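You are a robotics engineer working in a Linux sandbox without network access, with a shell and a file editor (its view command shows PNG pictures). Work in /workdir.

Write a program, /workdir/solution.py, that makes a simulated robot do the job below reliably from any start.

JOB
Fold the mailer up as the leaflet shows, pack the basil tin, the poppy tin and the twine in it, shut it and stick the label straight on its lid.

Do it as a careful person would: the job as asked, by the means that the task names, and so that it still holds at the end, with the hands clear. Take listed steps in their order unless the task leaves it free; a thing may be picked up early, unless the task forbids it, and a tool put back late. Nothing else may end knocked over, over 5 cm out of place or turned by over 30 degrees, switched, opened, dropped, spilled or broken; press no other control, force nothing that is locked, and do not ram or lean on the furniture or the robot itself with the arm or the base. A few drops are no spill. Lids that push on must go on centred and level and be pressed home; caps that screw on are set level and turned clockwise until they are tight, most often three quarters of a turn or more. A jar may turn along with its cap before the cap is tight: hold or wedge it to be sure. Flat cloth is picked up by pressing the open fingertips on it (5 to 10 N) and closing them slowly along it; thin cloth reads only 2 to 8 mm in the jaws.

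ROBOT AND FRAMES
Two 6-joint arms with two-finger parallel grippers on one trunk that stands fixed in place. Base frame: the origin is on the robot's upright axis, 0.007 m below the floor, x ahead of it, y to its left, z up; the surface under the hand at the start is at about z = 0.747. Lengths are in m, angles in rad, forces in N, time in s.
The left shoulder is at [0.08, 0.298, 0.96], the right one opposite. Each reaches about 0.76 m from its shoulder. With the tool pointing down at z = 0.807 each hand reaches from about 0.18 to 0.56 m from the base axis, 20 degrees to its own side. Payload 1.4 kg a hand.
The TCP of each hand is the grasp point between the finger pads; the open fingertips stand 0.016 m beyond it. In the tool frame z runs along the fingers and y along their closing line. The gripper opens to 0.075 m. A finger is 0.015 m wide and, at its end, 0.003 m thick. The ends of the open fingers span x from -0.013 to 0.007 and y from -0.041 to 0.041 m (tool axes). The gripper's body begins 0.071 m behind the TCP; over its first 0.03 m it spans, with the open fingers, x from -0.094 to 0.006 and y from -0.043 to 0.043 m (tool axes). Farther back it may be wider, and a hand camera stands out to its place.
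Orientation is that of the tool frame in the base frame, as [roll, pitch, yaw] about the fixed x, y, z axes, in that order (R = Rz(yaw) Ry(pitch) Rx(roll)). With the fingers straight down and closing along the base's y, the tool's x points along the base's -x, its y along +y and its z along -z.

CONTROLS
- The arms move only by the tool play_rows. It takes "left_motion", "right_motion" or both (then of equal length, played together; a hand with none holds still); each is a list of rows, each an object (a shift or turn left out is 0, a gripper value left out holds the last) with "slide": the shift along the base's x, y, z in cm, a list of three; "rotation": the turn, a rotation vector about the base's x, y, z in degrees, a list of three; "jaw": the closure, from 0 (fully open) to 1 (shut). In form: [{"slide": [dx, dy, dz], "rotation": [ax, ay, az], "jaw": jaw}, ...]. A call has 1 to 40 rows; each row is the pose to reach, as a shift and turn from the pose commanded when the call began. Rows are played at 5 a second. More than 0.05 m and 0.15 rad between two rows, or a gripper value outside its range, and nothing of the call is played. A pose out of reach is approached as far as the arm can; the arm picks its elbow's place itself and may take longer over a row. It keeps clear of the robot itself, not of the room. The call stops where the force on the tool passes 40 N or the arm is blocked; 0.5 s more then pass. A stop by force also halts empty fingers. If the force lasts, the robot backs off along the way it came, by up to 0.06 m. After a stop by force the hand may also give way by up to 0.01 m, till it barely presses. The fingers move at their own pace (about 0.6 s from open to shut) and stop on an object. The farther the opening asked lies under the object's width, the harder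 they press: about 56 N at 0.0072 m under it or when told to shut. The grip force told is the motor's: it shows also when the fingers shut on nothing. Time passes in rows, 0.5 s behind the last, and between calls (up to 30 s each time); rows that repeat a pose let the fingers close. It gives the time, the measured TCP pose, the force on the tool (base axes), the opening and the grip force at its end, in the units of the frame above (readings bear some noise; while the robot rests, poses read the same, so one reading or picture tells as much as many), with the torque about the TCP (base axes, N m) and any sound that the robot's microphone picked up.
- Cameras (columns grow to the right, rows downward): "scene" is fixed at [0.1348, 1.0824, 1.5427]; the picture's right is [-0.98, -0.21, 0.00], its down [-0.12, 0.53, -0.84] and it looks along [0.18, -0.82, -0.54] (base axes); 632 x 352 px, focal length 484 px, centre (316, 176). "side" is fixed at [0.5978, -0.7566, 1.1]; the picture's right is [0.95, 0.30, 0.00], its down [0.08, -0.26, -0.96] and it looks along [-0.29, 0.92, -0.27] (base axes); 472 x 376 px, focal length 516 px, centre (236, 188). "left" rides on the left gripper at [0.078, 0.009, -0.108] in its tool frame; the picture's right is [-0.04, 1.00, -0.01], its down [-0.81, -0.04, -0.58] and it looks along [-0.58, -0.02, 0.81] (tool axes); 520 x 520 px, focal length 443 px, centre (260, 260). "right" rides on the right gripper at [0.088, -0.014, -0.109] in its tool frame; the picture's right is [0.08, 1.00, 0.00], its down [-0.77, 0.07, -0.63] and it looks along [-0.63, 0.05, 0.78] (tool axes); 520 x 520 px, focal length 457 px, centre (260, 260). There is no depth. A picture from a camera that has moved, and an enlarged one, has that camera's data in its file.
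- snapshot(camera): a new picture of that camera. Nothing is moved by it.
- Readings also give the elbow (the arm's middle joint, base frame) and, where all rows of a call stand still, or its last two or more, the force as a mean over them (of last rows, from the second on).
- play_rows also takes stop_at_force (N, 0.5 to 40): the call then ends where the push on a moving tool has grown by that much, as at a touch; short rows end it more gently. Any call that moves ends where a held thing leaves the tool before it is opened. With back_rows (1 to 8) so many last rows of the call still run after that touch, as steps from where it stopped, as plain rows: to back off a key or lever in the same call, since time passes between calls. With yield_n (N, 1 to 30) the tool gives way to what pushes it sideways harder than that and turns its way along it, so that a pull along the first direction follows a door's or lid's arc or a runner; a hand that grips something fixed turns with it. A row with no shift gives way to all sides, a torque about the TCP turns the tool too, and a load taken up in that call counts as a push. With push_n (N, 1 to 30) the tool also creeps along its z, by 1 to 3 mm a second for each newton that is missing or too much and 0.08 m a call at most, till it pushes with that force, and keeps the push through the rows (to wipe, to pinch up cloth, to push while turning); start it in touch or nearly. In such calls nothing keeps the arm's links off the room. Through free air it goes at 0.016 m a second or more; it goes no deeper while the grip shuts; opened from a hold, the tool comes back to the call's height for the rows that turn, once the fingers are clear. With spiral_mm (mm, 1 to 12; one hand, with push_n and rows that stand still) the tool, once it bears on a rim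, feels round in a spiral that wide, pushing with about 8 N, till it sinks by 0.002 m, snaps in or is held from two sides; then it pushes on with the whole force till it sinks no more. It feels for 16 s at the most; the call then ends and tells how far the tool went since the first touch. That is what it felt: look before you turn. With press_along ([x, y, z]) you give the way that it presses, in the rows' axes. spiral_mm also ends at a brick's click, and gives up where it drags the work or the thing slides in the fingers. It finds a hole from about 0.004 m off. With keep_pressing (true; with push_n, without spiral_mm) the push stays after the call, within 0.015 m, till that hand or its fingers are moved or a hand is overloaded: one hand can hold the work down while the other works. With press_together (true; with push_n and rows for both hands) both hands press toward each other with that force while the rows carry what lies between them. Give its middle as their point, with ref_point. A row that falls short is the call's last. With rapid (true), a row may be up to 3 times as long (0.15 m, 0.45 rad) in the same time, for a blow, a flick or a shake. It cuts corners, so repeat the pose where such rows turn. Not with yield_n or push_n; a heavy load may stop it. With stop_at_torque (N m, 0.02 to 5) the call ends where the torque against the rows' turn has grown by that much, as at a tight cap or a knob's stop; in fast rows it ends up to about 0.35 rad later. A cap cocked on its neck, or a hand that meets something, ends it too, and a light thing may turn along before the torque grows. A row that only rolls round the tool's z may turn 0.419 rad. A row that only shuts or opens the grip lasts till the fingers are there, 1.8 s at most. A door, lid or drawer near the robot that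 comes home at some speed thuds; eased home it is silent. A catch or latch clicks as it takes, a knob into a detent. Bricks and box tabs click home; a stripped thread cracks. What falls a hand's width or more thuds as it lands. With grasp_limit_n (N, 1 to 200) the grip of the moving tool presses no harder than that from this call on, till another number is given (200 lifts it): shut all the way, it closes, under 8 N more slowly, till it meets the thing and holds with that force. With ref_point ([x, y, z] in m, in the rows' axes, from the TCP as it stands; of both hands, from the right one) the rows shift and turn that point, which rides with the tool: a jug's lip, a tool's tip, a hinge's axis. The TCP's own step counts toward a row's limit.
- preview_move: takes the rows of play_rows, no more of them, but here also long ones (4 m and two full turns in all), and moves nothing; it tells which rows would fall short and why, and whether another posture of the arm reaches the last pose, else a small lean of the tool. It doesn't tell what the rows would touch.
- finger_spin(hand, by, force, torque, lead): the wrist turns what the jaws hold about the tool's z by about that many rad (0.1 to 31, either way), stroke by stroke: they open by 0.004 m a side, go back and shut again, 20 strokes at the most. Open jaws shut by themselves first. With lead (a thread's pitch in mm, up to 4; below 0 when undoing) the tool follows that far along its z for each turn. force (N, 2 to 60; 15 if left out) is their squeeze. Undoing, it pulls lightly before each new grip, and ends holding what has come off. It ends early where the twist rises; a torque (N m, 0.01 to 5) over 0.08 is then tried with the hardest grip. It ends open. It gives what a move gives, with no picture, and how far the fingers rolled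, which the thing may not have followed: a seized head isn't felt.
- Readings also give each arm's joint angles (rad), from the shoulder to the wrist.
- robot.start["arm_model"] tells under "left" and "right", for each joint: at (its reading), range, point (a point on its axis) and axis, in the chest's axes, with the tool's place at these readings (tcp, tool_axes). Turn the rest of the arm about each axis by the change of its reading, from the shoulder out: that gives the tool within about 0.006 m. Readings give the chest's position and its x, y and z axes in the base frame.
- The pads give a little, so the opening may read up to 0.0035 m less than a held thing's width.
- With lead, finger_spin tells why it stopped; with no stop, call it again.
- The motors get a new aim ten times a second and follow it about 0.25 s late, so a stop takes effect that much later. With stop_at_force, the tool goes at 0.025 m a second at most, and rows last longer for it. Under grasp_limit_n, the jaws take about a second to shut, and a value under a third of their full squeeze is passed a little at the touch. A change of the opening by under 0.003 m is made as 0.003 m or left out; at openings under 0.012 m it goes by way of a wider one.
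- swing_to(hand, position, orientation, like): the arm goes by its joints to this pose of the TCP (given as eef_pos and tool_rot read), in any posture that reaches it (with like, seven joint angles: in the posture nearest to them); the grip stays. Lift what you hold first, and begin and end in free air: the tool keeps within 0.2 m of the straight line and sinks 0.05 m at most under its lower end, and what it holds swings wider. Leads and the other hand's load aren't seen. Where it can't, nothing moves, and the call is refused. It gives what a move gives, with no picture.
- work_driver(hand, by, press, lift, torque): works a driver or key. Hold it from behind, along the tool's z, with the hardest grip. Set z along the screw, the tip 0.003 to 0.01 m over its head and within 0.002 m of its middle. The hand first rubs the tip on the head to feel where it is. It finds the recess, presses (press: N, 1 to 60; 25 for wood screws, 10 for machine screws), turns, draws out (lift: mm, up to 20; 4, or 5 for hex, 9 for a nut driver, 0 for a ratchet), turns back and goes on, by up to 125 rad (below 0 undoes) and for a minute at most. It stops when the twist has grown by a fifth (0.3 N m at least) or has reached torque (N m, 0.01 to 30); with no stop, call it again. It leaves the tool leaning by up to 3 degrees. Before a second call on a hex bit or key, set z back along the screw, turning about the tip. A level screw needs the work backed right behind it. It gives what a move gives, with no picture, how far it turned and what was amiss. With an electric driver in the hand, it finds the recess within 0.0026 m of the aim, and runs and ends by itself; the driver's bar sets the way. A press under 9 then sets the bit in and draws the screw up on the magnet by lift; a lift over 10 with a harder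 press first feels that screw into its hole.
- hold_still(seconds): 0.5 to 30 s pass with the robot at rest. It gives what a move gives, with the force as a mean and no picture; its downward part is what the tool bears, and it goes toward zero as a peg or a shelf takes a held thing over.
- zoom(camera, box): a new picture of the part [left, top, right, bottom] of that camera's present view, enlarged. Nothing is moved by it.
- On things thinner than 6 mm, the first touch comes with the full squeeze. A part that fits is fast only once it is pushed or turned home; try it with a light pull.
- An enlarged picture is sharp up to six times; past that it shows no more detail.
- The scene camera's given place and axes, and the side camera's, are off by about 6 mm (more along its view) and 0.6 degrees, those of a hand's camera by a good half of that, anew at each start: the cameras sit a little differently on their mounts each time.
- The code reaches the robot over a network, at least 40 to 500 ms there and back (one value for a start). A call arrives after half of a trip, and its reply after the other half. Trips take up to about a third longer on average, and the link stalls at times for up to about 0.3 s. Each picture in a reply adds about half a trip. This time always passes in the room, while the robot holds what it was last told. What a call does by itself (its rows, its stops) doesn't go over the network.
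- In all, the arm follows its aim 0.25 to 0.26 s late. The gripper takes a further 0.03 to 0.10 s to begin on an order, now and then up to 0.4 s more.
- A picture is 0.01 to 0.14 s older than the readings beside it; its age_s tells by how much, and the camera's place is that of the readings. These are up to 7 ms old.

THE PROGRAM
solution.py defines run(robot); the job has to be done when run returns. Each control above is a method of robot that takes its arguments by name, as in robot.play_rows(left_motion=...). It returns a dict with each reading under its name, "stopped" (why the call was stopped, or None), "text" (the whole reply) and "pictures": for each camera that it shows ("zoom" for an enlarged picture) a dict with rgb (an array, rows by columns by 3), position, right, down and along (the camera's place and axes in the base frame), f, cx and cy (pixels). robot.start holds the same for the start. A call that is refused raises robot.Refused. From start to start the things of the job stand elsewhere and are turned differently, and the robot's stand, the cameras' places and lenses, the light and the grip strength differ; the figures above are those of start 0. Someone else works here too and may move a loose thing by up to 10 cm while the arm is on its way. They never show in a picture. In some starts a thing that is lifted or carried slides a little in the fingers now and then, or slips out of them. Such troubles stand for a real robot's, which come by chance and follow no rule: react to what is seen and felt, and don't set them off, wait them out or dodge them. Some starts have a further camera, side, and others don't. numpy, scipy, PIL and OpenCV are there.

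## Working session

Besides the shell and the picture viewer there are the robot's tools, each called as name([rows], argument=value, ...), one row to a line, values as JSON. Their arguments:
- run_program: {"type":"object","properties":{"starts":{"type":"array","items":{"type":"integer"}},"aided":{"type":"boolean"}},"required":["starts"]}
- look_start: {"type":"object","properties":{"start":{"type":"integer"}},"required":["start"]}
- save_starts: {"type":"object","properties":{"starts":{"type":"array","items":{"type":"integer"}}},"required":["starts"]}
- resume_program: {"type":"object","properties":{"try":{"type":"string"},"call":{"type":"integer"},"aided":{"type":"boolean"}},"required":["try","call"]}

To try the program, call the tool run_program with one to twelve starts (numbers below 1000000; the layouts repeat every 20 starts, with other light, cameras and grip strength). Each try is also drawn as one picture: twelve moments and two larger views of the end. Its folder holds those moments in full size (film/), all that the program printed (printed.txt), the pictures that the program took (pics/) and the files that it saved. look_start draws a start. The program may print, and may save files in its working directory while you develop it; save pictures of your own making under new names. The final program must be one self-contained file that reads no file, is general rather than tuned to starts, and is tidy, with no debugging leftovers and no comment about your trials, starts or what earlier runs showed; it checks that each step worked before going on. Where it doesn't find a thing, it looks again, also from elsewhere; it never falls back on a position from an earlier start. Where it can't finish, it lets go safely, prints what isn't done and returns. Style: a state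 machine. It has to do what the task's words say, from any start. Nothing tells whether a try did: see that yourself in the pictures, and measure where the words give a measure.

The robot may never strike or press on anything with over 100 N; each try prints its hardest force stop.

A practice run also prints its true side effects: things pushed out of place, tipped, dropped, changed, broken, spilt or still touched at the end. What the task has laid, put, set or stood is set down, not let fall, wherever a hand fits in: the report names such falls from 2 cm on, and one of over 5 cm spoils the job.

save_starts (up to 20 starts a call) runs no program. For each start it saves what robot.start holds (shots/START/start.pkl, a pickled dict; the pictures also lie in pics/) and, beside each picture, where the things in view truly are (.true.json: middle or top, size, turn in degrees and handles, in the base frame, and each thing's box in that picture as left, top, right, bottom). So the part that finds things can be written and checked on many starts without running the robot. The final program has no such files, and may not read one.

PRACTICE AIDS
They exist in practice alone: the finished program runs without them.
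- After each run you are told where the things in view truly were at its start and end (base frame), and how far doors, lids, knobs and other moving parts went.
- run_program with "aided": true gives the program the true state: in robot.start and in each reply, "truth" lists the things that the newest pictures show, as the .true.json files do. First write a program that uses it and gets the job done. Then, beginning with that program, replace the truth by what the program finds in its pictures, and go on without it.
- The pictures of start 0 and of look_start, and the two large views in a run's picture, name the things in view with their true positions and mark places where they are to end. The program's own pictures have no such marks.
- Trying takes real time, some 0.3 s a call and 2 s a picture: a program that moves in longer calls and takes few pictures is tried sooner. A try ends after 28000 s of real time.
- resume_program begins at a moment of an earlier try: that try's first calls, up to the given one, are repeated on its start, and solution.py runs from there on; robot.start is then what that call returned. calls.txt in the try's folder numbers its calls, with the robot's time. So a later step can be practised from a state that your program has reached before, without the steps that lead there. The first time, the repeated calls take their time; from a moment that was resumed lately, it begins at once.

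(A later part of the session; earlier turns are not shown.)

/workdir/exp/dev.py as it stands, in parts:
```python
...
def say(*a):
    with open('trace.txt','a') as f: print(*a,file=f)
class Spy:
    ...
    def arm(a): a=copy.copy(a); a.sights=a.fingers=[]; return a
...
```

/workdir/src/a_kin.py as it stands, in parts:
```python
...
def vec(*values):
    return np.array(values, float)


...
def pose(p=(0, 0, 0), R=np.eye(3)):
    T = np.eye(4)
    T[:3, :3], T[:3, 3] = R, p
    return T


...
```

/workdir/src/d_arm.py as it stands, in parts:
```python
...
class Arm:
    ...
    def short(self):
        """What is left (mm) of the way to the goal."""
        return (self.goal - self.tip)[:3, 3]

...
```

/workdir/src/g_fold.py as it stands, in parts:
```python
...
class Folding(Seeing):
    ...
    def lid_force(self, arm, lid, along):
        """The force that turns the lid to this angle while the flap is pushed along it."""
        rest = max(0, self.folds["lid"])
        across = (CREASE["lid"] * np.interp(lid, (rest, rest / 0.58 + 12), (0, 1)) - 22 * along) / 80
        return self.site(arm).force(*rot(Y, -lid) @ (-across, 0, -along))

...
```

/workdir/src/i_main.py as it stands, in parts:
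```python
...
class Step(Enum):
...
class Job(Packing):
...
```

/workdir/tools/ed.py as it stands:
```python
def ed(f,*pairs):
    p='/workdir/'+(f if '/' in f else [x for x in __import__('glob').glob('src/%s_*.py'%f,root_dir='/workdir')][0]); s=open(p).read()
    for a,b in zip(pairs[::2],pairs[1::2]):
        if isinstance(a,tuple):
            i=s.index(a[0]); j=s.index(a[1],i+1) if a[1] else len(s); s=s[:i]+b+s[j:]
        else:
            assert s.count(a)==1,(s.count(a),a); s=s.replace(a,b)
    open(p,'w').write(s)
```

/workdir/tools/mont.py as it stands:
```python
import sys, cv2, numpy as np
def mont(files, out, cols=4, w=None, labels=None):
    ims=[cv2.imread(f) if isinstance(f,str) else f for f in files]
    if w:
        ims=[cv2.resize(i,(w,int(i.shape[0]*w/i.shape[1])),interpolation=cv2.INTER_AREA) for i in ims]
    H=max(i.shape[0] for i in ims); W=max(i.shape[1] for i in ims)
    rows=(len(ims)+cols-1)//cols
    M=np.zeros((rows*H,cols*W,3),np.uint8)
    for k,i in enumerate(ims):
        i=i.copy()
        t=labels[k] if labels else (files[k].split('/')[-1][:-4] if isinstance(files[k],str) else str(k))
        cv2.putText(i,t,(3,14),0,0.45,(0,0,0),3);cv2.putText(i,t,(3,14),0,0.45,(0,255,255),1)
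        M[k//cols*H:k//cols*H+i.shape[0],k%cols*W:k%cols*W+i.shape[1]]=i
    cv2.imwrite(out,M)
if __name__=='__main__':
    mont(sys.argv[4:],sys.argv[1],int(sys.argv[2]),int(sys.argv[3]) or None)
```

```bash
cd /workdir; cat src/i_main.py; diff old/v6/g_fold.py src/g_fold.py
```

```text
# ------------------------------------------------------- the state machine

# The room that the left hand needs beside the mailer.
LEFT_ROOM = np.array([(-120, 0, 0), (-120, 255, 0), (-35, 293, 0), (35, 293, 0), (270, 243, 0), (270, 0, 0)])
# Where the mailer is to lie for each part of the work: how far ahead, at how far left of its middle; the turns that
# will do, the best one first; and the right border of the room that has to be free of the feeder.
STATIONS = {"flat": (320, 0, (5, 2, 8, 0), [(68, -268), (68, -170), (225, -155), (280, -95), (280, 0)]),
            "front": (390, 0, (3, 0, -3, -6, -9),
                      [(68, -268), (68, -165), (110, -160), (175, -150), (235, -95), (235, 0)]),
            "back": (336, 0, (6, 4), [(45, -380), (45, -285), (72, -275), (72, -170), (225, -155), (225, 0)]),
            "right ears": (368, -130, (0, -3, -6, -9, -12), [(92, -378), (92, -245), (142, -245), (142, 0)]),
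            "left ears": (368, 130, (0, 3, -3), [(70, -268), (70, -165), (130, -160), (130, 0)]),
            "left side": (404, 100, (0, -3, -6, -9), [(70, -240), (70, -165), (110, -160), (110, 0)]),
            "right side": (398, -100, (0, -3, -6, -9, -12, -15), [(92, -378), (92, -160), (110, -160), (110, 0)]),
            "box": (385, 0, (0,), [(85, -190), (85, 0)])}


class Step(Enum):
    FIND = "finding the things"
    CLEAR = "making room beside the blank"
    SQUARE = "laying the blank square"
    LIFT = "lifting the lid off the table"
    FRONT = "raising the front wall"
    BACK = "raising the back wall"
    RIGHT_EARS = "folding the right ears in"
    LEFT_EARS = "folding the left ears in"
    LEFT_SIDE = "closing the left side"
    RIGHT_SIDE = "closing the right side"
    BASIL = "packing the basil tin"
    POPPY = "packing the poppy tin"
    TWINE = "packing the twine"
    WING = "folding the lid's right wing in"
    FLAP = "folding the lid's left wing and its flap in"
    SHUT = "shutting the lid"
    HOME = "pressing the lid home"
    LABEL = "sticking the label on"
    RUB = "pressing the label down"
    DONE = "done"


class Job(Packing):
    def __init__(self, robot):
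        super().__init__(robot)
        self.stations, self.attempts, self.mishaps = None, Counter(), (Trouble, robot.Refused, ValueError, LookupError)
        self.squared = self.wing_folded = self.labelled = self.rubbed = False
        self.lid_rise = np.inf

    def choose_stations(self):
        """Puts each station as near to the table's middle as the feeder allows."""
        _, y, z = self.mailer[:3, 3]
        feeder = apply(self.feeder, surface([(-43, -30), (-20, -60), (100, -60), (100, 60), (-20, 60), (-43, 30)], 6))

        def nearest(ahead, left, turns, border):
            def cost(station):
                crowding = within([(-130, 0), (-130, border[0][1]), *border], apply(inv(station), feeder)).sum()
                return 12 * crowding + abs(station[1, 3] - np.clip(y, -15, 10)) + 6 * abs(yaw_of(station) - turns[0])

            return min((pose((ahead + left * np.sin(np.radians(yaw)), side, z), rot(Z, yaw))
                        for side, yaw in product(range(-15, 221, 5), turns)), key=cost)

        self.stations = {name: nearest(*needs) for name, needs in STATIONS.items()}
        # At the front wall the right wrist comes near to the trunk.
        tip, _ = Site(self.stations["front"], self.right)((-95, 32, 10), lean(32, 8, Y))
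        wrist = self.right.chain.frames(self.right.joints_for(tip))[1][-3]
        self.stations["front"][0, 3] += max(0, 185 - wrist[0])

    def find(self, attempt):
        self.find_things(attempt)
        self.choose_stations()

    def zones(self):
        """Outlines on the table that the blank and the left hand will pass over."""
        card = np.vstack([apply(mailer, BLANK_RIM[0][::10]) for mailer in (self.mailer, self.stations["flat"])])
        return [card] + [apply(station, LEFT_ROOM) for station in self.stations.values()]

    def in_the_way(self):
        names = [name for name, good in self.goods.items() if zone_distance(self.zones(), good.top) < good.radius]
        return sorted(names, key=lambda name: -self.best_grip(name, self.foot(name), (20, 45))[0])

    def square(self, attempt):
        self.bring(self.stations["flat"])
        for arm in self.arms:
            self.travel(self.other(arm), self.rest(self.other(arm)))
            self.calibrate(arm, CALIBRATION_VIEWS[1:])
        self.squared = True

    def front_up(self):
        """Whether the front wall has been folded so far over that it stands upright, which bends its ears outward."""
        ears = (self.folds["left front ear"] + self.folds["right front ear"]) / 2
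        return self.folds["front"] > 80 and (ears < -24 or self.attempts[Step.FRONT] > 3)

    def ears_in(self, side):
        return min(self.folds[side + " front ear"], self.folds[side + " back ear"]) >= EAR_IN

    def plan(self):
        """For each step: what does it, what shows that it is done, and how often it may be tried."""
        left, right, folds = self.left, self.right, self.folds
        return {
            Step.FIND: (self.find, lambda: self.stations, 3),
            Step.CLEAR: (lambda _: self.park(self.in_the_way()[0], self.zones()),
                         lambda: self.attempts[Step.CLEAR] > 6 or not self.in_the_way(), 8),
            Step.SQUARE: (self.square, lambda: self.squared, 5),
            Step.FRONT: (self.raise_front, self.front_up, 6),
            Step.LIFT: (self.lift_back, lambda: folds["back"] > 22, 9),
            Step.BACK: (self.raise_back, lambda: folds["back"] > 65, 4),
            Step.LEFT_EARS: (lambda _: self.fold_ears(left), lambda: self.ears_in("left"), 4),
            Step.RIGHT_EARS: (lambda _: self.fold_ears(right), lambda: self.ears_in("right"), 4),
            Step.LEFT_SIDE: (lambda _: self.close_side(left), lambda: "left inner" in self.fixed, 9),
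            Step.RIGHT_SIDE: (lambda _: self.close_side(right), lambda: "right inner" in self.fixed, 9),
            **{step: (lambda _, name=name: self.pack(name), partial(self.packed, name, self.attempts[step] < 5), 7)
               for step, name in zip((Step.BASIL, Step.POPPY, Step.TWINE), GOODS)},
            Step.WING: (self.bend_right_wing, lambda: self.wing_folded and folds["right wing"] > 60, 5),
            Step.FLAP: (self.bend_flap, lambda: folds["flap"] > 35, 4),
            Step.SHUT: (self.shut_lid, lambda: folds["back"] + folds["lid"] > 174, 6),
            Step.HOME: (self.press_home, lambda: self.lid_rise < 5, 3),
            Step.LABEL: (self.stick_label, lambda: self.labelled, 3),
            Step.RUB: (self.rub_label, lambda: self.rubbed, 3),
        }

    def let_go(self):
        """Stops pressing, puts back what is carried, opens the fingers and draws them back."""
        for arm in self.arms:
            with suppress(*self.mishaps):
                if arm.carrying:
                    self.travel(arm, (pose(60 * Z) @ arm.taken_at, 0.0), 120)
                    self.move({arm: [arm.taken_at]}, 40)
            with suppress(*self.mishaps):
                arm.carrying = []
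                self.move({arm: [0 * Z, min(OPEN, arm.gap + 16)]})
                if self.gauge(arm)(arm.q, arm.gap) < 8:
                    self.move({arm: [arm.goal @ pose(-45 * Z)]})
        for arm in self.arms + self.arms[:1]:
            with suppress(*self.mishaps):
                self.travel(arm, self.rest(arm))

    def run(self, step=Step.FIND):
        steps, attempts = list(Step), self.attempts
        while step is not Step.DONE:
            act, done, limit = self.plan()[step]
            if done():
                step = steps[steps.index(step) + 1]
            elif attempts[step] == limit:
                print("Not done:", "; ".join(later.value for later in steps[steps.index(step):-1]))
                break
            else:
                self.checkpoint(step, attempts[step])
                try:
                    act(attempts[step])
                    if step is not Step.FIND and step is not Step.CLEAR:
                        self.survey()
                except self.mishaps as trouble:
                    print(f"Trouble in {step.value}: {trouble}")
                    self.let_go()
                    with suppress(*self.mishaps):
                        if self.stations:
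                            self.survey()
                attempts[step] += 1
        self.let_go()


def run(robot):
    Job(robot).run()
4c4,5
< CREASE = {"front": 215, "back": 215, "lid": 195, "flap": 185, "ear": 22, "outer": 110, "top": 105, "inner": 105, "wing": 95}
---
> CREASE = {"front": 215, "back": 215, "lid": 195, "flap": 185,
>           "ear": 22, "outer": 110, "top": 105, "inner": 105, "wing": 95}
97c98,99
<                 push = CREASE[crease.split()[-1]] * load / np.linalg.norm(way) + extra * min(1, 3 * load) * (last > first)
---
>                 push = CREASE[crease.split()[-1]] * load / np.linalg.norm(way)
>                 push += extra * min(1, 3 * load) * (last > first)
149c151,152
<         self.work(arm, [site(edge, attitude(0), gap, out) + site.force(*(-push * out - 2 * Z)), site.force(*(-push * out))])
---
>         self.work(arm, [site(edge, attitude(0), gap, out) + site.force(*(-push * out - 2 * Z)),
>                         site.force(*(-push * out))])
152c155,156
<         self.sweep(arm, crease, edge, angles, attitude, gap, out, push, None, 1, offset - across * (across @ arm.short()))
---
>         offset = offset - across * (across @ arm.short())
>         self.sweep(arm, crease, edge, angles, attitude, gap, out, along=push, most=1, offset=offset)
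172c176,177
<         self.move({arm: [site((155, 160, 12), fork(0), 70, lower), site((155, 150, 0), fork(0), 70, lower), -1.5 * Z]}, 30)
---
>         self.move({arm: [site((155, 160, 12), fork(0), 70, lower), site((155, 150, 0), fork(0), 70, lower),
>                          -1.5 * Z]}, 30)
258c263,264
<         self.move({arm: [24.0, self.lid_grip(arm, rest / 2 + 45, 0, 0.6), 0.0, 0.0, self.lid_grip(arm, 90), -4 * Z]}, grasp_limit_n=40)
---
>         self.move({arm: [24.0, self.lid_grip(arm, rest / 2 + 45, 0, 0.6), 0.0, 0.0, self.lid_grip(arm, 90), -4 * Z]},
>                   grasp_limit_n=40)
295c301,302
<         self.sweep(arm, "left outer", (0, 192, -1.5), (14, 40, 65, 92), attitude, ramp((35, 85), (0, 48)), -Y, 0, "left inner", 2)
---
>         self.sweep(arm, "left outer", (0, 192, -1.5), (14, 40, 65, 92), attitude, ramp((35, 85), (0, 48)), -Y,
>                    panel="left inner", most=2)
298,299c305,306
<             self.sweep(arm, "left top", lambda a: (-2, 196 + a / 22, -1.5), angles, turning((0, 34, 30, 0), (80, 34, 6, 0)), 48,
<                        -Y, panel="left inner", most=2)
---
>             self.sweep(arm, "left top", lambda a: (-2, 196 + a / 22, -1.5), angles,
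>                        turning((0, 34, 30, 0), (80, 34, 6, 0)), 48, -Y, panel="left inner", most=2)
310c317,318
<         self.sweep(arm, "left outer", point, (max(8, rest - 10), 80, 92), attitude, ramp((60, 92), (OPEN, 55)), Y, most=2)
---
>         self.sweep(arm, "left outer", point, (max(8, rest - 10), 80, 92), attitude, ramp((60, 92), (OPEN, 55)), Y,
>                    most=2)
316c324
<         site, attitude = self.site(arm), turning((0, 34, 6, 0), (40, 34, 0, 0))
---
>         attitude = turning((0, 34, 6, 0), (40, 34, 0, 0))
390c398,399
<         self.sweep(arm, "left wing", (164, 124, -3), [rest - 10] + [a for a in (45, 90) if a > rest + 15] + [135], attitude,
---
>         angles = [rest - 10] + [a for a in (45, 90) if a > rest + 15] + [135]
>         self.sweep(arm, "left wing", (164, 124, -3), angles, attitude,
415,424c424,468
<         self.sweep(arm, "flap", (251, 25, -3), (-15, 18, 32, 48, 65, 85, 105), attitude, ramp((0, 60, 105), (0, 45, 52)), -X,
<                    along=ramp((40, 90), (-1, 1)), most=4, offset=site.force(-7, 0, 0)[0])
< 
<     def straddle(self, arm, lid, flap, wider=0, y=-15):
<         """Waypoint with one fingertip on the flap and the other on the lid."""
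<         turn = rot(Y, 22 - lid)
<         front = self.spot(arm, "flap", (248, y, -3), lid=lid, flap=flap)
<         gap = (self.spot(arm, "lid", (213, y, -3), lid=lid) - front) @ rot(Y, -lid) @ X / np.cos(np.radians(22))
<         attitude = [rot(Y, np.interp(lid, (0, 63, 70, 78), (22, -41, -43, -8))) @ way for way in lean(0, 40, Y)]
<         return self.site(arm)(front + gap * turn @ X, attitude, gap + wider, X)
---
>         self.sweep(arm, "flap", (251, 25, -3), (-15, 18, 32, 48, 65, 85, 105), attitude,
>                    ramp((0, 60, 105), (0, 45, 52)), -X, along=ramp((40, 90), (-1, 1)), most=4,
>                    offset=site.force(-7, 0, 0)[0])
> 
>     def straddle(self, arm, lid, flap, lever, wider=0, y=-15):
>         """Waypoint with one fingertip on the flap, so far from its crease, and the other on the lid."""
>         slant = min(22 + lid, 32)
>         front = self.spot(arm, "flap", (213 + lever, y, -3), lid=lid, flap=flap)
>         gap = (self.spot(arm, "lid", (213, y, -3), lid=lid) - front) @ rot(Y, -lid) @ X / np.cos(np.radians(slant))
>         attitude = [rot(Y, np.interp(lid, (10, 70, 78), (22, -38, -8))) @ way for way in lean(0, 40, Y)]
>         return self.site(arm)(front + gap * rot(Y, slant - lid) @ X, attitude, gap + wider, X)
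> 
>     def lid_force(self, arm, lid, along):
>         """The force that turns the lid to this angle while the flap is pushed along it."""
>         rest = max(0, self.folds["lid"])
>         across = (CREASE["lid"] * np.interp(lid, (rest, rest / 0.58 + 12), (0, 1)) - 22 * along) / 80
>         return self.site(arm).force(*rot(Y, -lid) @ (-across, 0, -along))
> 
>     def pinch_flap(self, arm, lever):
>         """Pushes the flap down onto the wings and pinches it to the lid. Gives the lever that the finger got on it."""
>         lid, rest = max(0, self.folds["lid"]), min(80, self.folds["flap"])
>         tip, gap = self.straddle(arm, lid, rest - 14, lever, 12)
>         above, astride = (pose(self.site(arm).force(*rot(Y, -lid) @ (12, 0, up))[0]) @ tip for up in (30, 0))
>         self.travel(arm, (above, gap))
>         self.move({arm: [astride]})
>         self.settle(arm, tolerance=2, tries=2)
>         self.work(arm, [self.straddle(arm, lid + ahead, flap, lever) + self.lid_force(arm, lid + ahead, along)
>                         for ahead, flap, along in ((0, rest + 3, 0.3), (3, 90, 3), (6, 104, 4.2), (10, 118, 5))])
>         self.glance('pushed %s' % arm.short().round())
>         planned = arm.gap_aim
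>         self.move({arm: [planned - 8, planned - 18, planned - 18, planned - 18]}, grasp_limit_n=PINCH)
>         self.glance('pinched %.1f of %.1f' % (arm.gap, planned))
>         if arm.gap < planned - 16.5:
>             raise Trouble("the fingers missed the flap")
>         return lever + 0.9 * (arm.gap - planned)
> 
>     def lower_lid(self, arm, lever):
>         """Lowers the pinched lid till the flap is behind the front wall."""
>         squeeze = arm.gap - 8
>         for lid in [a for a in (25, 45, 62) if a > self.folds["lid"] + 15] + [70]:
>             self.work(arm, [(self.straddle(arm, degrees, 116, lever)[0], squeeze) + self.lid_force(arm, degrees, ALONG)
>                             for degrees in (lid - 5, lid)])
>             self.glance('lid %d %s %.1f' % (lid, arm.short().round(), arm.gap))
>             if arm.gap < squeeze + 1 or arm.short()[2] < -22:
>                 raise Trouble("the lid does not go down with its flap in")
427c471
<         """Pinches the flap toward the lid and lowers both, while the other hand stands behind the mailer as a stop."""
---
>         """Tucks the flap in and presses the lid down, while the other hand stands behind the mailer as a stop."""
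430,437c474,475
<         arm, stop, first, rest = self.right, self.left, max(0, self.folds["lid"]), min(80, self.folds["flap"])
< 
<         def step(lid, flap=118):
<             along = np.interp(lid, (20, 62), (5, 4.2 + attempt / 2)) * np.interp(flap, (rest, 112), (0, 1))
<             across = (CREASE["lid"] * np.interp(lid, (first, first / 0.58 + 12), (0, 1)) - 22 * along) / 80
<             return self.straddle(arm, lid, flap) + self.site(arm).force(*rot(Y, -lid) @ (-across, 0, -along))
< 
<         behind = [self.site(stop)(point, lean(0, 57, -X)) for point in ((85, 60, 40), (72, 34, 8), (62, 32, 1))]
---
>         arm, stop = self.right, self.left
>         behind = [self.site(stop)(point, lean(0, 57, -X)) for point in ((85, 60, 40), (72, 34, 8), (63, 32, 1))]
442,455c480,483
<         tip, gap = self.straddle(arm, first, rest - 8, 12)
<         shift = (11, 17, 6)[attempt % 3]
<         above, astride = (pose(self.site(arm).force(*rot(Y, -first) @ (shift, 0, up))[0]) @ tip for up in (32, 0))
<         self.travel(arm, (above, gap))
<         self.move({arm: [astride]})
<         self.settle(arm, tolerance=2.5, tries=1)
<         self.work(arm, [step(first, flap) for flap in (rest + 5, 90, 102)] + [step(first + 3, 110), step(first + 6, 116)])
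<         for lid in [a for a in (25, 45) if a > first + 15] + [62, 70]:
<             if arm.short()[2] < -22:
<                 raise Trouble("the lid does not go down")
<             self.work(arm, [step(lid - 5), step(lid)])
<             self.glance('lid %d %s' % (lid, arm.short().round()))
<         for lid, press, wider in (73, 3.5, 0), (78, 4.5, 0), (86, 6, 20), (90, 12, 20):
<             self.work(arm, [self.straddle(arm, lid, 118, wider) + (-press * Z,)] * 2, 50)
---
>         lever = self.pinch_flap(arm, (39, 44, 34)[attempt % 3])
>         self.lower_lid(arm, lever)
>         for lid, press, wider in (73, 3.5, 3), (78, 4.5, 3), (86, 6, 20), (90, 12, 20):
>             self.work(arm, [self.straddle(arm, lid, 116, lever, wider) + (-press * Z,)] * 2, 50)
491,492c519,520
<         tip, gap = self.straddle(right, 0, 50, 10, 25)
<         self.move({right: [self.straddle(right, 0, 85, 4, 25) + (-1 * Z,), (tip, gap, 0 * Z), pose(35 * Z) @ tip]})
---
>         tip, gap = self.straddle(right, 0, 50, 35, 10, 25)
>         self.move({right: [self.straddle(right, 0, 85, 35, 4, 25) + (-1 * Z,), (tip, gap, 0 * Z), pose(35 * Z) @ tip]})
```

```bash
cd /workdir; P=runs/088_start205/pics; python3 tools/mont.py v/a.png 3 480 $P/766_zoom.png $P/768_zoom.png $P/770_zoom.png $P/772_zoom.png $P/774_zoom.png $P/776_zoom.png
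```

```text
(no output)
```

View /workdir/v/a.png

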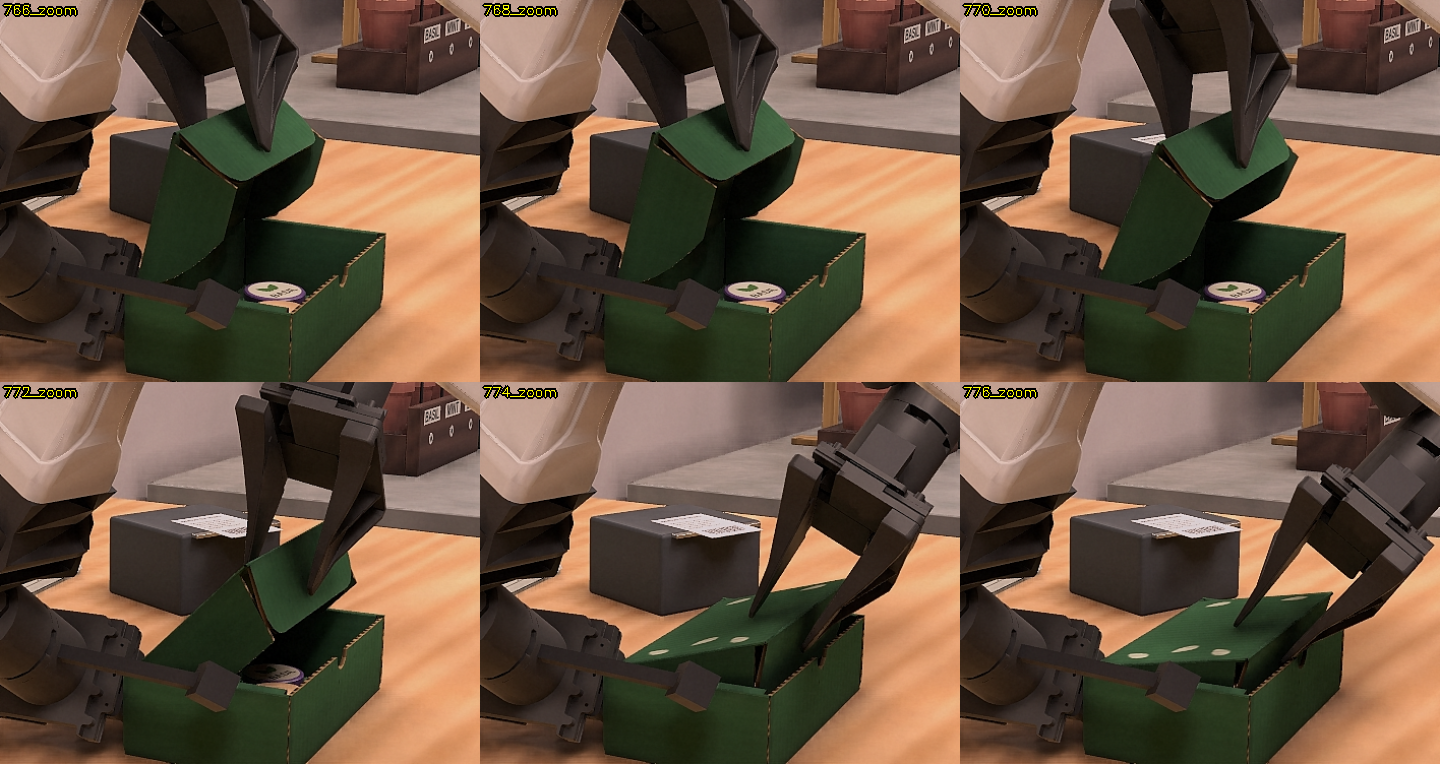

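```bash
cd /workdir; cat > /tmp/e.py <<'EOF'
exec(open('tools/ed.py').read())
ed('g', "rest - 14, lever, 12)", "rest - 14, lever, 20)", "@ (12, 0, up))", "@ (21, 0, up))",
 "grasp_limit_n=PINCH", "grasp_limit_n=10",
 "        if arm.gap < planned - 16.5:\n", "        if arm.gap < planned - 15 or arm.short()[2] < -22:\n",
 "squeeze = arm.gap - 8", "squeeze = arm.gap - 6",
 "self.lid_force(arm, degrees, ALONG)", "self.lid_force(arm, degrees, 3)",
 "if arm.gap < squeeze + 1 or arm.short()[2] < -22:", "if arm.short()[2] < -22:",
 "the lid does not go down with its flap in", "the lid does not go down")
EOF
python3 /tmp/e.py
cat > exp/pinch.py <<'EOF'


_pf=Job.pinch_flap
def pf(job,arm,lever):
    import os
    r=np.random.default_rng(int.from_bytes(os.urandom(4),'little'))
    if job.attempts[Step.SHUT]==0:
        e=vec(r.choice([-1,1])*r.uniform(4,9),r.uniform(-4,4),r.uniform(-5,5)); say('error',e.round()); job.mailer=job.mailer@pose(e)
    return _pf(job,arm,lever)
Job.pinch_flap=pf
EOF
E=pinch ./mk "STATE='/workdir/runs/085_start205/state_627_SHUT.pkl'; TRIES={'SHUT':3}; STOP='HOME'; VIEW=['side',(10,-15,100),260]; GLANCE='SHUT'"; grep -n "grasp_limit_n" src/*.py
```

```text
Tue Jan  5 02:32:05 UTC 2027
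src/g_fold.py:264:                  grasp_limit_n=40)
src/g_fold.py:334:        self.move({arm: [site((0, 100, 15), attitude, gap) + (-2 * Z,), gap, gap]}, 30, grasp_limit_n=200)
src/g_fold.py:402:        self.move({arm: [site((51, 62, 110), attitude, 0), 0.0, 0.0, 0.0]}, grasp_limit_n=40)
src/g_fold.py:454:        self.move({arm: [planned - 8, planned - 18, planned - 18, planned - 18]}, grasp_limit_n=10)
src/h_pack.py:64:            self.move({arm: [0.0] * 4}, grasp_limit_n=20)
src/h_pack.py:88:        self.move({arm: [0 * Z] + [width + 7] * 3}, grasp_limit_n=200)
src/h_pack.py:176:        self.move({arm: [12.0, (at(-31, 3), 6.0), (at(-31, 5), 0.0), 0.0, 0.0]}, grasp_limit_n=40)
```

resume_program(try="085_start205", call=627, aided=true)

```text
start 205: the program ran to its end; ended at 1332 s after 42 calls; force stops 0; side effects: none; picture: runs/089_start205/film.png
truly, at the start (base frame, m): mailer middle [0.347, -0.016, 0.74], turned -98.0 degrees; basil tin middle [0.513, 0.257, 0.747], turned -92.0 degrees; mailer inside top [0.351, -0.017, 0.741], turned -98.0 degrees; poppy tin middle [0.556, 0.124, 0.747], turned -176.0 degrees; twine middle [0.555, 0.344, 0.748], turned -14.0 degrees; label middle [0.518, -0.299, 0.813], turned -118.0 degrees; mailer left inner wall middle [0.374, 0.174, 0.74], turned to 0.0 degrees (shut 90.0, open 0.0); mailer left wall top middle [0.369, 0.144, 0.74], turned to 0.0 degrees (shut 90.0, open 0.0); mailer right outer wall middle [0.329, -0.146, 0.74], turned to -0.0 degrees (shut 90.0, open 0.0); mailer left outer wall middle [0.365, 0.113, 0.74], turned to -0.0 degrees (shut 90.0, open 0.0); mailer right front ear middle [0.251, -0.128, 0.74], turned to -0.0 degrees (shut 90.0, open 0.0); mailer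 right wall top middle [0.325, -0.177, 0.74], turned to 0.0 degrees (shut 90.0, open 0.0); mailer left front ear middle [0.285, 0.117, 0.74], turned to -0.0 degrees (shut 90.0, open 0.0); mailer front wall middle [0.267, -0.005, 0.74], turned to -0.0 degrees (shut 90.0, open 0.0); mailer right back ear middle [0.409, -0.15, 0.74], turned to 0.0 degrees (shut 90.0, open 0.0); mailer left back ear middle [0.443, 0.095, 0.74], turned to 0.0 degrees (shut 90.0, open 0.0)
truly, at the end (base frame, m): basil tin middle [0.38, -0.075, 0.75], turned -107.0 degrees; label middle [0.518, -0.299, 0.813], turned -118.0 degrees; mailer right wall top middle [0.371, -0.126, 0.795], turned to 83.1 degrees (shut 90.0, open 0.0); mailer left wall top middle [0.37, 0.075, 0.795], turned to 80.8 degrees (shut 90.0, open 0.0); mailer right lid wing middle [0.372, -0.116, 0.772], turned to 92.8 degrees (shut 90.0, open 0.0); mailer right outer wall middle [0.371, -0.129, 0.767], turned to 89.5 degrees (shut 90.0, open 0.0); mailer right inner wall middle [0.371, -0.122, 0.769], turned to 96.1 degrees (shut 90.0, open 0.0); mailer left outer wall middle [0.37, 0.078, 0.767], turned to 89.6 degrees (shut 90.0, open 0.0); mailer left lid wing middle [0.371, 0.062, 0.773], turned to 103.2 degrees (shut 90.0, open 0.0); mailer left inner wall middle [0.37, 0.071, 0.769], turned to 98.3 degrees (shut 90.0, open 0.0); mailer lid middle [0.371, -0.025, 0.792], turned to 91.5 degrees (shut 90.0, open 0.0); mailer front wall middle [0.316, -0.026, 0.767], turned to 89.2 degrees (shut 90.0, open 0.0); mailer tuck flap middle [0.32, -0.025, 0.766], turned to 88.0 degrees (shut 90.0, open 0.0); mailer back wall middle [0.424, -0.025, 0.767], turned to 91.0 degrees (shut 90.0, open 0.0); label feeder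 middle [0.554, -0.318, 0.776], turned -118.0 degrees
truly, parts that move: mailer left inner wall turns from 90 (shut) to 0 (open) degrees: 0 at the start, 0 to 98.3 on the way, 98.3 at the end; mailer left wall top turns from 90 (shut) to 0 (open) degrees: 0 at the start, 0 to 80.8 on the way, 80.8 at the end; mailer right outer wall turns from 90 (shut) to 0 (open) degrees: -0 at the start, -0 to 89.5 on the way, 89.5 at the end; mailer left outer wall turns from 90 (shut) to 0 (open) degrees: -0 at the start, -0 to 89.6 on the way, 89.6 at the end; mailer right front ear turns from 90 (shut) to 0 (open) degrees: -0 at the start, -0 to -0 on the way, -0 at the end; mailer right wall top turns from 90 (shut) to 0 (open) degrees: 0 at the start, 0 to 83.1 on the way, 83.1 at the end; mailer left front ear turns from 90 (shut) to 0 (open) degrees: -0 at the start, -0 to 89.5 on the way, 89.5 at the end; mailer front wall turns from 90 (shut) to 0 (open) degrees: -0 at the start, -0 to 89.5 on the way, 89.2 at the end
SHUT HOME
```

resume_program(try="085_start205", call=627, aided=true)

```text
start 205: the program ran to its end; ended at 1330 s after 39 calls; force stops 0; side effects: none; picture: runs/090_start205/film.png
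truly, at the start (base frame, m): mailer middle [0.347, -0.016, 0.74], turned -98.0 degrees; basil tin middle [0.513, 0.257, 0.747], turned -92.0 degrees; mailer inside top [0.351, -0.017, 0.741], turned -98.0 degrees; poppy tin middle [0.556, 0.124, 0.747], turned -176.0 degrees; twine middle [0.555, 0.344, 0.748], turned -14.0 degrees; label middle [0.518, -0.299, 0.813], turned -118.0 degrees; mailer left inner wall middle [0.374, 0.174, 0.74], turned to 0.0 degrees (shut 90.0, open 0.0); mailer left wall top middle [0.369, 0.144, 0.74], turned to 0.0 degrees (shut 90.0, open 0.0); mailer right outer wall middle [0.329, -0.146, 0.74], turned to -0.0 degrees (shut 90.0, open 0.0); mailer left outer wall middle [0.365, 0.113, 0.74], turned to -0.0 degrees (shut 90.0, open 0.0); mailer right front ear middle [0.251, -0.128, 0.74], turned to -0.0 degrees (shut 90.0, open 0.0); mailer right wall top middle [0.325, -0.177, 0.74], turned to 0.0 degrees (shut 90.0, open 0.0); mailer left front ear middle [0.285, 0.117, 0.74], turned to -0.0 degrees (shut 90.0, open 0.0); mailer front wall middle [0.267, -0.005, 0.74], turned to -0.0 degrees (shut 90.0, open 0.0); mailer right back ear middle [0.409, -0.15, 0.74], turned to 0.0 degrees (shut 90.0, open 0.0); mailer left back ear middle [0.443, 0.095, 0.74], turned to 0.0 degrees (shut 90.0, open 0.0)
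truly, at the end (base frame, m): mailer middle [0.378, -0.025, 0.74], turned -90.0 degrees; basil tin middle [0.388, -0.073, 0.75], turned -107.0 degrees; twine middle [0.367, -0.022, 0.751], turned -15.0 degrees; label middle [0.518, -0.299, 0.813], turned -118.0 degrees; mailer right wall top middle [0.379, -0.125, 0.795], turned to 83.2 degrees (shut 90.0, open 0.0); mailer left wall top middle [0.377, 0.075, 0.795], turned to 80.9 degrees (shut 90.0, open 0.0); mailer right lid wing middle [0.379, -0.116, 0.777], turned to 92.8 degrees (shut 90.0, open 0.0); mailer right front ear middle [0.348, -0.125, 0.766], turned to 89.5 degrees (shut 90.0, open 0.0); mailer left lid wing middle [0.377, 0.063, 0.778], turned to 103.0 degrees (shut 90.0, open 0.0); mailer right outer wall middle [0.379, -0.128, 0.767], turned to 89.5 degrees (shut 90.0, open 0.0); mailer left outer wall middle [0.377, 0.079, 0.767], turned to 89.6 degrees (shut 90.0, open 0.0); mailer right inner wall middle [0.379, -0.121, 0.769], turned to 96.0 degrees (shut 90.0, open 0.0); mailer left inner wall middle [0.377, 0.072, 0.769], turned to 98.3 degrees (shut 90.0, open 0.0); mailer lid middle [0.38, -0.025, 0.797], turned to 87.4 degrees (shut 90.0, open 0.0); mailer tuck flap middle [0.327, -0.025, 0.776], turned to 91.6 degrees (shut 90.0, open 0.0); mailer front wall middle [0.323, -0.025, 0.767], turned to 88.8 degrees (shut 90.0, open 0.0)
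truly, parts that move: mailer left inner wall turns from 90 (shut) to 0 (open) degrees: 0 at the start, 0 to 98.3 on the way, 98.3 at the end; mailer left wall top turns from 90 (shut) to 0 (open) degrees: 0 at the start, 0 to 80.9 on the way, 80.9 at the end; mailer right outer wall turns from 90 (shut) to 0 (open) degrees: -0 at the start, -0 to 89.5 on the way, 89.5 at the end; mailer left outer wall turns from 90 (shut) to 0 (open) degrees: -0 at the start, -0 to 89.6 on the way, 89.6 at the end; mailer right front ear turns from 90 (shut) to 0 (open) degrees: -0 at the start, -0 to 89.5 on the way, 89.5 at the end; mailer right wall top turns from 90 (shut) to 0 (open) degrees: 0 at the start, 0 to 83.2 on the way, 83.2 at the end; mailer left front ear turns from 90 (shut) to 0 (open) degrees: -0 at the start, -0 to 89.5 on the way, 89.5 at the end; mailer front wall turns from 90 (shut) to 0 (open) degrees: -0 at the start, -0 to 89.5 on the way, 88.8 at the end
SHUT HOME
```

resume_program(try="085_start205", call=627, aided=true)

```text
start 205: the program ran to its end; ended at 1327 s after 37 calls; force stops 0; side effects: none; picture: runs/091_start205/film.png
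truly, at the start (base frame, m): mailer middle [0.347, -0.016, 0.74], turned -98.0 degrees; basil tin middle [0.513, 0.257, 0.747], turned -92.0 degrees; mailer inside top [0.351, -0.017, 0.741], turned -98.0 degrees; poppy tin middle [0.556, 0.124, 0.747], turned -176.0 degrees; twine middle [0.555, 0.344, 0.748], turned -14.0 degrees; label middle [0.518, -0.299, 0.813], turned -118.0 degrees; mailer left inner wall middle [0.374, 0.174, 0.74], turned to 0.0 degrees (shut 90.0, open 0.0); mailer left wall top middle [0.369, 0.144, 0.74], turned to 0.0 degrees (shut 90.0, open 0.0); mailer right outer wall middle [0.329, -0.146, 0.74], turned to -0.0 degrees (shut 90.0, open 0.0); mailer left outer wall middle [0.365, 0.113, 0.74], turned to -0.0 degrees (shut 90.0, open 0.0); mailer right front ear middle [0.251, -0.128, 0.74], turned to -0.0 degrees (shut 90.0, open 0.0); mailer right wall top middle [0.325, -0.177, 0.74], turned to 0.0 degrees (shut 90.0, open 0.0); mailer left front ear middle [0.285, 0.117, 0.74], turned to -0.0 degrees (shut 90.0, open 0.0); mailer front wall middle [0.267, -0.005, 0.74], turned to -0.0 degrees (shut 90.0, open 0.0); mailer right back ear middle [0.409, -0.15, 0.74], turned to 0.0 degrees (shut 90.0, open 0.0); mailer left back ear middle [0.443, 0.095, 0.74], turned to 0.0 degrees (shut 90.0, open 0.0)
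truly, at the end (base frame, m): basil tin middle [0.373, -0.077, 0.75], turned -107.0 degrees; label middle [0.518, -0.299, 0.813], turned -118.0 degrees; mailer right wall top middle [0.365, -0.127, 0.795], turned to 83.1 degrees (shut 90.0, open 0.0); mailer left wall top middle [0.365, 0.073, 0.795], turned to 80.8 degrees (shut 90.0, open 0.0); mailer right lid wing middle [0.365, -0.118, 0.772], turned to 92.8 degrees (shut 90.0, open 0.0); mailer right outer wall middle [0.365, -0.131, 0.767], turned to 89.5 degrees (shut 90.0, open 0.0); mailer left outer wall middle [0.365, 0.076, 0.767], turned to 89.6 degrees (shut 90.0, open 0.0); mailer right inner wall middle [0.365, -0.123, 0.769], turned to 96.1 degrees (shut 90.0, open 0.0); mailer left lid wing middle [0.365, 0.06, 0.773], turned to 103.3 degrees (shut 90.0, open 0.0); mailer left inner wall middle [0.365, 0.069, 0.769], turned to 98.3 degrees (shut 90.0, open 0.0); mailer lid middle [0.365, -0.027, 0.792], turned to 91.5 degrees (shut 90.0, open 0.0); mailer front wall middle [0.31, -0.027, 0.767], turned to 89.2 degrees (shut 90.0, open 0.0); mailer tuck flap middle [0.314, -0.027, 0.766], turned to 88.0 degrees (shut 90.0, open 0.0); mailer back wall middle [0.418, -0.027, 0.767], turned to 91.0 degrees (shut 90.0, open 0.0); label feeder middle [0.554, -0.318, 0.776], turned -118.0 degrees
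truly, parts that move: mailer left inner wall turns from 90 (shut) to 0 (open) degrees: 0 at the start, 0 to 98.3 on the way, 98.3 at the end; mailer left wall top turns from 90 (shut) to 0 (open) degrees: 0 at the start, 0 to 80.8 on the way, 80.8 at the end; mailer right outer wall turns from 90 (shut) to 0 (open) degrees: -0 at the start, -0 to 89.5 on the way, 89.5 at the end; mailer left outer wall turns from 90 (shut) to 0 (open) degrees: -0 at the start, -0 to 89.6 on the way, 89.6 at the end; mailer right front ear turns from 90 (shut) to 0 (open) degrees: -0 at the start, -0 to -0 on the way, -0 at the end; mailer right wall top turns from 90 (shut) to 0 (open) degrees: 0 at the start, 0 to 83.1 on the way, 83.1 at the end; mailer left front ear turns from 90 (shut) to 0 (open) degrees: -0 at the start, -0 to -0 on the way, -0 at the end; mailer front wall turns from 90 (shut) to 0 (open) degrees: -0 at the start, -0 to 89.5 on the way, 89.2 at the end
SHUT HOME
```

```bash
cd /workdir; for r in 089 090 091; do ./show ${r}_start205 SHUT HOME; done; cat src/f_job.py
```

```text
SHUT #0 call 627 t 0
error [-5. -0. -1.]
 pushed [ 5. 3. -3.] [638] d [ 2 -1 1] 0.3 Fl=113 L=15 LI=98 LW=103 LO=90 RW=93
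 pinched 41.6 of 46.1 [640] d [ 2 -1 1] 0.3 Fl=116
 lid 25 [ 2. 3. -5.] 37.4 [642] d [ 1 -1 0] 0.2 L=24
 lid 45 [ 2. 2. -5.] 36.5 [644] d [5 1 1] -0.2 L=44
 lid 62 [3. 3. 2.] 35.8 [646] d [6 1 1] -0.2 Fl=114 L=66
 lid 70 [4. 1. 3.] 35.2 [654] d [6 1 1] -0.2 Fl=112 L=76
 lid 73 [-0. 2. 0.] [656] d [4 1 1] 0.2 Fl=102 L=74 LFE=90
 lid 78 [-8. 3. 1.] [658] d [4 1 0] -0.0 Fl=99 L=78
 lid 86 [-3. 7. 5.] [660] d [-4 -3 0] 0.6 L=91 Fl=88
 lid 90 [-3. 9. 2.] [662] d [-4 -3 1] 0.8 
 fit [669] 0.83 moved -3 -3 1.0 L=102 Fl=76 | L=102/92
HOME #0 call 669 t 1331
SHUT #0 call 627 t 0
error [ 8. -0. -3.]
 pushed [15. 3. -9.] [638] d [-11 0 3] 0.4 Fl=107 L=20 LI=98 LO=90 LW=103 RW=93
 pinched 34.9 of 46.1 [640] d [-9 0 2] 0.4 Fl=116 L=18
 lid 25 [11. 3. -7.] 30.7 [642] d [-9 0 3] 0.5 L=24
 lid 45 [13. 4. -6.] 30.7 [644] d [-9 0 3] 0.5 L=45
 lid 62 [21. 3. 17.] 29.4 [649] d [-7 -1 2] 1.5 Fl=101 L=82
 lid 70 [15. 3. 9.] 28.8 [651] d [-7 -1 3] 1.7 Fl=112 B=88 L=86
 lid 73 [8. 5. 7.] [653] d [-7 -2 3] 2.0 Fl=100 F=88 LFE=90
 lid 78 [4. 6. 7.] [655] d [-6 -3 3] 1.9 Fl=91
 lid 86 [-9. 6. -5.] [657] d [-9 -3 6] 2.0 tilt[3] 
 lid 90 [-7. 8. -7.] [659] d [-9 -3 6] 2.1 tilt[3] 
 fit [666] 0.81 moved -5 -2 0.4 L=98 Fl=90 | L=98/87
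HOME #0 call 666 t 1330
SHUT #0 call 627 t 0
error [-6. 0. 4.]
 pushed [ 4. 2. -4.] [636] d [ 2 -1 -5] 0.6 Fl=107 L=13 LI=98 LO=90 LW=103 RW=93
 pinched 38.4 of 46.1 [638] d [ 2 -1 -5] 0.6 Fl=116
 lid 25 [ 2. 3. -5.] 32.6 [643] d [-2 -2 -5] 0.4 L=21
 lid 45 [ 4. 3. -5.] 32.6 [645] d [ 1 -1 -5] 0.0 L=40
 lid 62 [2. 2. 0.] 32.6 [647] d [ 5 0 -4] -0.5 Fl=113 L=62
 lid 70 [4. 1. 4.] 33.0 [649] d [ 5 0 -5] -0.5 Fl=112 L=72
 lid 73 [-1. 1. 1.] [651] d [ 5 0 -5] -0.4 Fl=103 L=70
 lid 78 [-9. 2. -1.] [653] d [ 5 0 -5] -0.3 L=71
 lid 86 [ 3. 10. 10.] [655] d [-10 -5 -5] 0.3 Fl=88 L=91
 lid 90 [ 3. 12. 7.] [657] d [-10 -5 -5] 0.3 
 fit [664] 0.79 moved -4 -4 0.1 B=97 L=95 Fl=87 | 
HOME #0 call 664 t 1326
# ---------------------------------------------------------- finding things

# Views of the blank: fingertip place, lean ahead and inward, camera bearing, gap.
CALIBRATION_VIEWS = [((30, 80, 170), 10, 0, 0, OPEN), ((40, 90, 130), 0, 0, 0, 0), ((30, 130, 80), 0, 45, 70, 0),
                     ((60, 130, 70), 10, 35, -40, OPEN), ((0, 120, 70), 0, 0, -60, 0), ((-40, 110, 60), 0, 0, 90, 0),
                     ((-40, 40, 70), 25, 20, 40, 0), ((130, 100, 80), 35, 10, 20, 0), ((150, 90, 90), 0, 15, 120, 0),
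                     ((40, 110, 80), -25, 35, 120, 0)]
GOODS = "basil tin", "poppy tin", "twine"
# Points of the table whose views together cover what the left and the right hand can reach.
GOODS_SEARCH = [(480, 280), (320, 300), (640, 330), (470, 480), (600, 120), (230, 300), (400, 40), (280, 480),
                (620, 520), (260, 130), (230, 390), (230, 210), (700, 180), (400, 400), (600, -20)]
FEEDER_SEARCH = [(480, -290), (400, -420), (640, -420), (640, -180), (340, -200)]
# How the sides and the lid stand where they have not stayed shut.
SPRUNG_OPEN = [{side + " outer": 52, side + " top": 30, side + " inner": 74} for side in ("left", "right")]
SPRUNG_OPEN.append({"lid": 48, "flap": 60})


class Seeing(Workplace):
    def clear_view(self):
        """Takes the hands to where they hide least of the table from the scene camera."""
        table = np.array(list(product(range(220, 620, 30), range(-260, 320, 30), [742])))

        def waiting(arm):
            places = [hinge(arm.chain.base, Z, arm.sign * degrees) @ self.rest(arm)[0] for degrees in (0, 45, -70)]
            return min(places, key=lambda T: self.scene_view.hidden(table, arm.balls(arm.joints_for(T), OPEN)).sum())

        self.move({arm: [self.rest(arm), waiting(arm)] for arm in self.arms}, 200)

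    def find_mailer(self):
        self.clear_view()
        self.mailer, score = find_blank(self.overview(), 742.0)
        picture = self.overview(apply(self.mailer, 1.15 * BLANK_RIM[0]))
        picture.card_green = self.card_green["scene"] = card_green_at(picture, self.mailer)
        sight = sight_blank(picture, inv(self.mailer) @ picture.pose, 30, 0.03)
        if not sight or sight[3] < 0.3:
            self.mailer = None
            raise Trouble("the mailer is not to be seen")
        (points, pixels, normals), share = sight[2:]

        def level(v):
            return self.mailer @ pose(v[:3], rotvec(v[3] * Z))

        def misfit(v):
            return np.sum((picture.project(apply(level(v), points), picture.told @ nudge(v[4:])) - pixels) * normals, 1)

        spread = np.r_[50, 50, 15, 0.2, [4] * 3, [0.007] * 3]
        v, _ = gauss_newton(misfit, np.zeros(10), spread, 3, 100)
        v, _ = gauss_newton(misfit, v, spread, 3)
        self.mailer, self.scene_error = level(v), nudge(v[4:])
        self.trace(f'scene {score:.2f} {share:.2f} {len(points)}')

    def calibrate(self, arm, views):
        """Learns the errors of an arm's readings from pictures of the flat blank."""
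        out = []
        for point, ahead, inward, side, gap in views:
            waypoint = self.site(arm)(point, lean(ahead, inward, bearing(side)), gap)
            if self.ease(arm, [waypoint], self.gauge(arm)) < 8:
                out += ['-']
                continue
            picture = self.look_from(arm, waypoint)
            if not arm.sights:
                picture.card_green = self.card_green[arm.side] = card_green_at(picture, self.mailer)
            if len(arm.fingers) < 4:
                arm.fingers.append(finger_edges(picture, arm.mount @ nudge(arm.errors[arm.MOUNT]), arm.gap))
            sight = sight_blank(picture, inv(self.mailer) @ picture.pose)
            if sight and sight[3] > 0.5:
                points, pixels, normals = sight[2]
                arm.add_sight((apply(self.mailer, points), pixels, normals), self.mailer @ sight[0])
                arm.calibrate()
            out += ['%.1f' % apart(self.mailer @ sight[0] @ inv(arm.mount @ nudge(arm.errors[arm.MOUNT])), arm.tip)[0] if sight and sight[3] > 0.5 else 'x']
        self.trace(arm.side[0] + ' cal ' + ' '.join(out))

    def find_things(self, attempt):
        self.find_mailer()
        self.travel(self.left, self.rest(self.left))
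        self.calibrate(self.right, CALIBRATION_VIEWS[:2])
        self.find_feeder()
        self.calibrate(self.right, CALIBRATION_VIEWS[2:8])
        self.travel(self.right, self.rest(self.right))
        self.calibrate(self.left, CALIBRATION_VIEWS[:8])
        self.find_goods()

    def outlook(self, arm):
        return self.site(arm)((-60, 160, 190), lean(17, 4, Y), OPEN)

    def unsettled(self):
        """The folds that were worked on since they were last measured, and so may have come out any way."""
        return [name for name in PANELS if self.folds[name] != self.measured[name]]

    def measure(self, pictures, loose=()):
        """Fits the mailer's place and folds to the pictures, and gives the share of its edges that were found."""
        self.utmost.update({name: max(self.utmost[name], self.folds[name]) for name in self.unsettled()})
        ranges = {name: np.arange(-48 if "front ear" in name else 0, self.utmost[name] + 12, 4)
                  for name in loose if name not in ("floor", *self.fixed)}
        guesses = [self.folds] + [self.measured] * (self.measured != self.folds)
        guesses += [{**self.folds, **sprung} for sprung in SPRUNG_OPEN if set(sprung) <= set(loose)]
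        guesses = [{**guess, "floor": tipped} for guess in guesses
                   for tipped in [0] + [guess["back"] - 4] * bool(15 < guess["back"] < 42)]
        views = [CardView(picture, self.arms) for picture in pictures]
        mailer, folds, share = fit_shape(views, self.mailer, guesses, ranges, self.fixed)
        self.fitted(pictures, mailer, folds, share, loose)
        if share > 0.4:
            self.mailer, self.measured = mailer, dict(folds)
            self.folds.update(folds)
        return share

    def survey(self):
        """Measures the mailer, if need be more than once; hands that hold nothing go where they see it well."""
        share, loose = 1, self.unsettled()
        for _ in range(4):
            expected, doubting = self.mailer, share < 0.55
            for arm in sorted(self.arms, key=lambda arm: -self.ease(arm, [self.outlook(arm)], self.gauge(arm))):
                if not arm.push.any() and not arm.carrying:
                    self.travel(arm, self.outlook(arm))
            pictures = [self.look(arm) for arm in self.arms]
            if doubting:
                around = card_points(self.mailer, self.folds)[:, None] + np.outer((-100, 100), X + Y)
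                pictures.append(self.overview(around))
            share = self.measure(pictures, PANELS if doubting else loose)
            if share > (0.4 if doubting else 0.55) and apart(expected, self.mailer)[0] < 25:
                return
        raise Trouble("the mailer can't be made out")

    def label_in(self, picture, guess=None):
        """The pose of the label on its feeder, or None."""
        if guess is None:
            guess = find_label(TopView(picture, self.arms, self.table + 75, 3.0))
        label = None if guess is None else fit_label(picture, self.arms, guess, vec(12, 12, 4, 0.02, 0.02, 0.1))
        return None if label is None else pose(label[:3, 3], rot(Z, yaw_of(label)))

    def goods_in(self, picture):
        view = TopView(picture, self.arms, self.table + 20, 1.0)
        return {name: Good(*drum) for name, drum in {**find_tins(view), **find_twine(view)}.items()}

    def find_feeder(self):
        """Looks for the label where it was last seen, then all over the right of the table."""
        places = [] if self.feeder is None else [(self.feeder[:3, 3], 240)]
        places += [(vec(x, y, self.table + 75), 360) for x, y in FEEDER_SEARCH]
        for place, distance in places:
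            label = self.label_in(self.view(self.right, place, distance))
            if label is not None:
                self.feeder = label
                return
        raise Trouble("the label is not to be seen")

    def find_goods(self, names=GOODS):
        """Looks into the mailer if it is folded up, then all over the left of the table."""
        places = [(apply(self.mailer, (-5, y, 20)), 240) for y in (-45, 45) if self.fixed]
        places += [(vec(x, y, self.table), 420 if x > 250 else 280) for x, y in GOODS_SEARCH]
        for place, distance in places:
            self.goods.update(self.goods_in(self.view(self.left, place, distance)))
            if all(name in self.goods for name in names):
                return
        raise Trouble("not to be seen: " + ", ".join(name for name in names if name not in self.goods))
```

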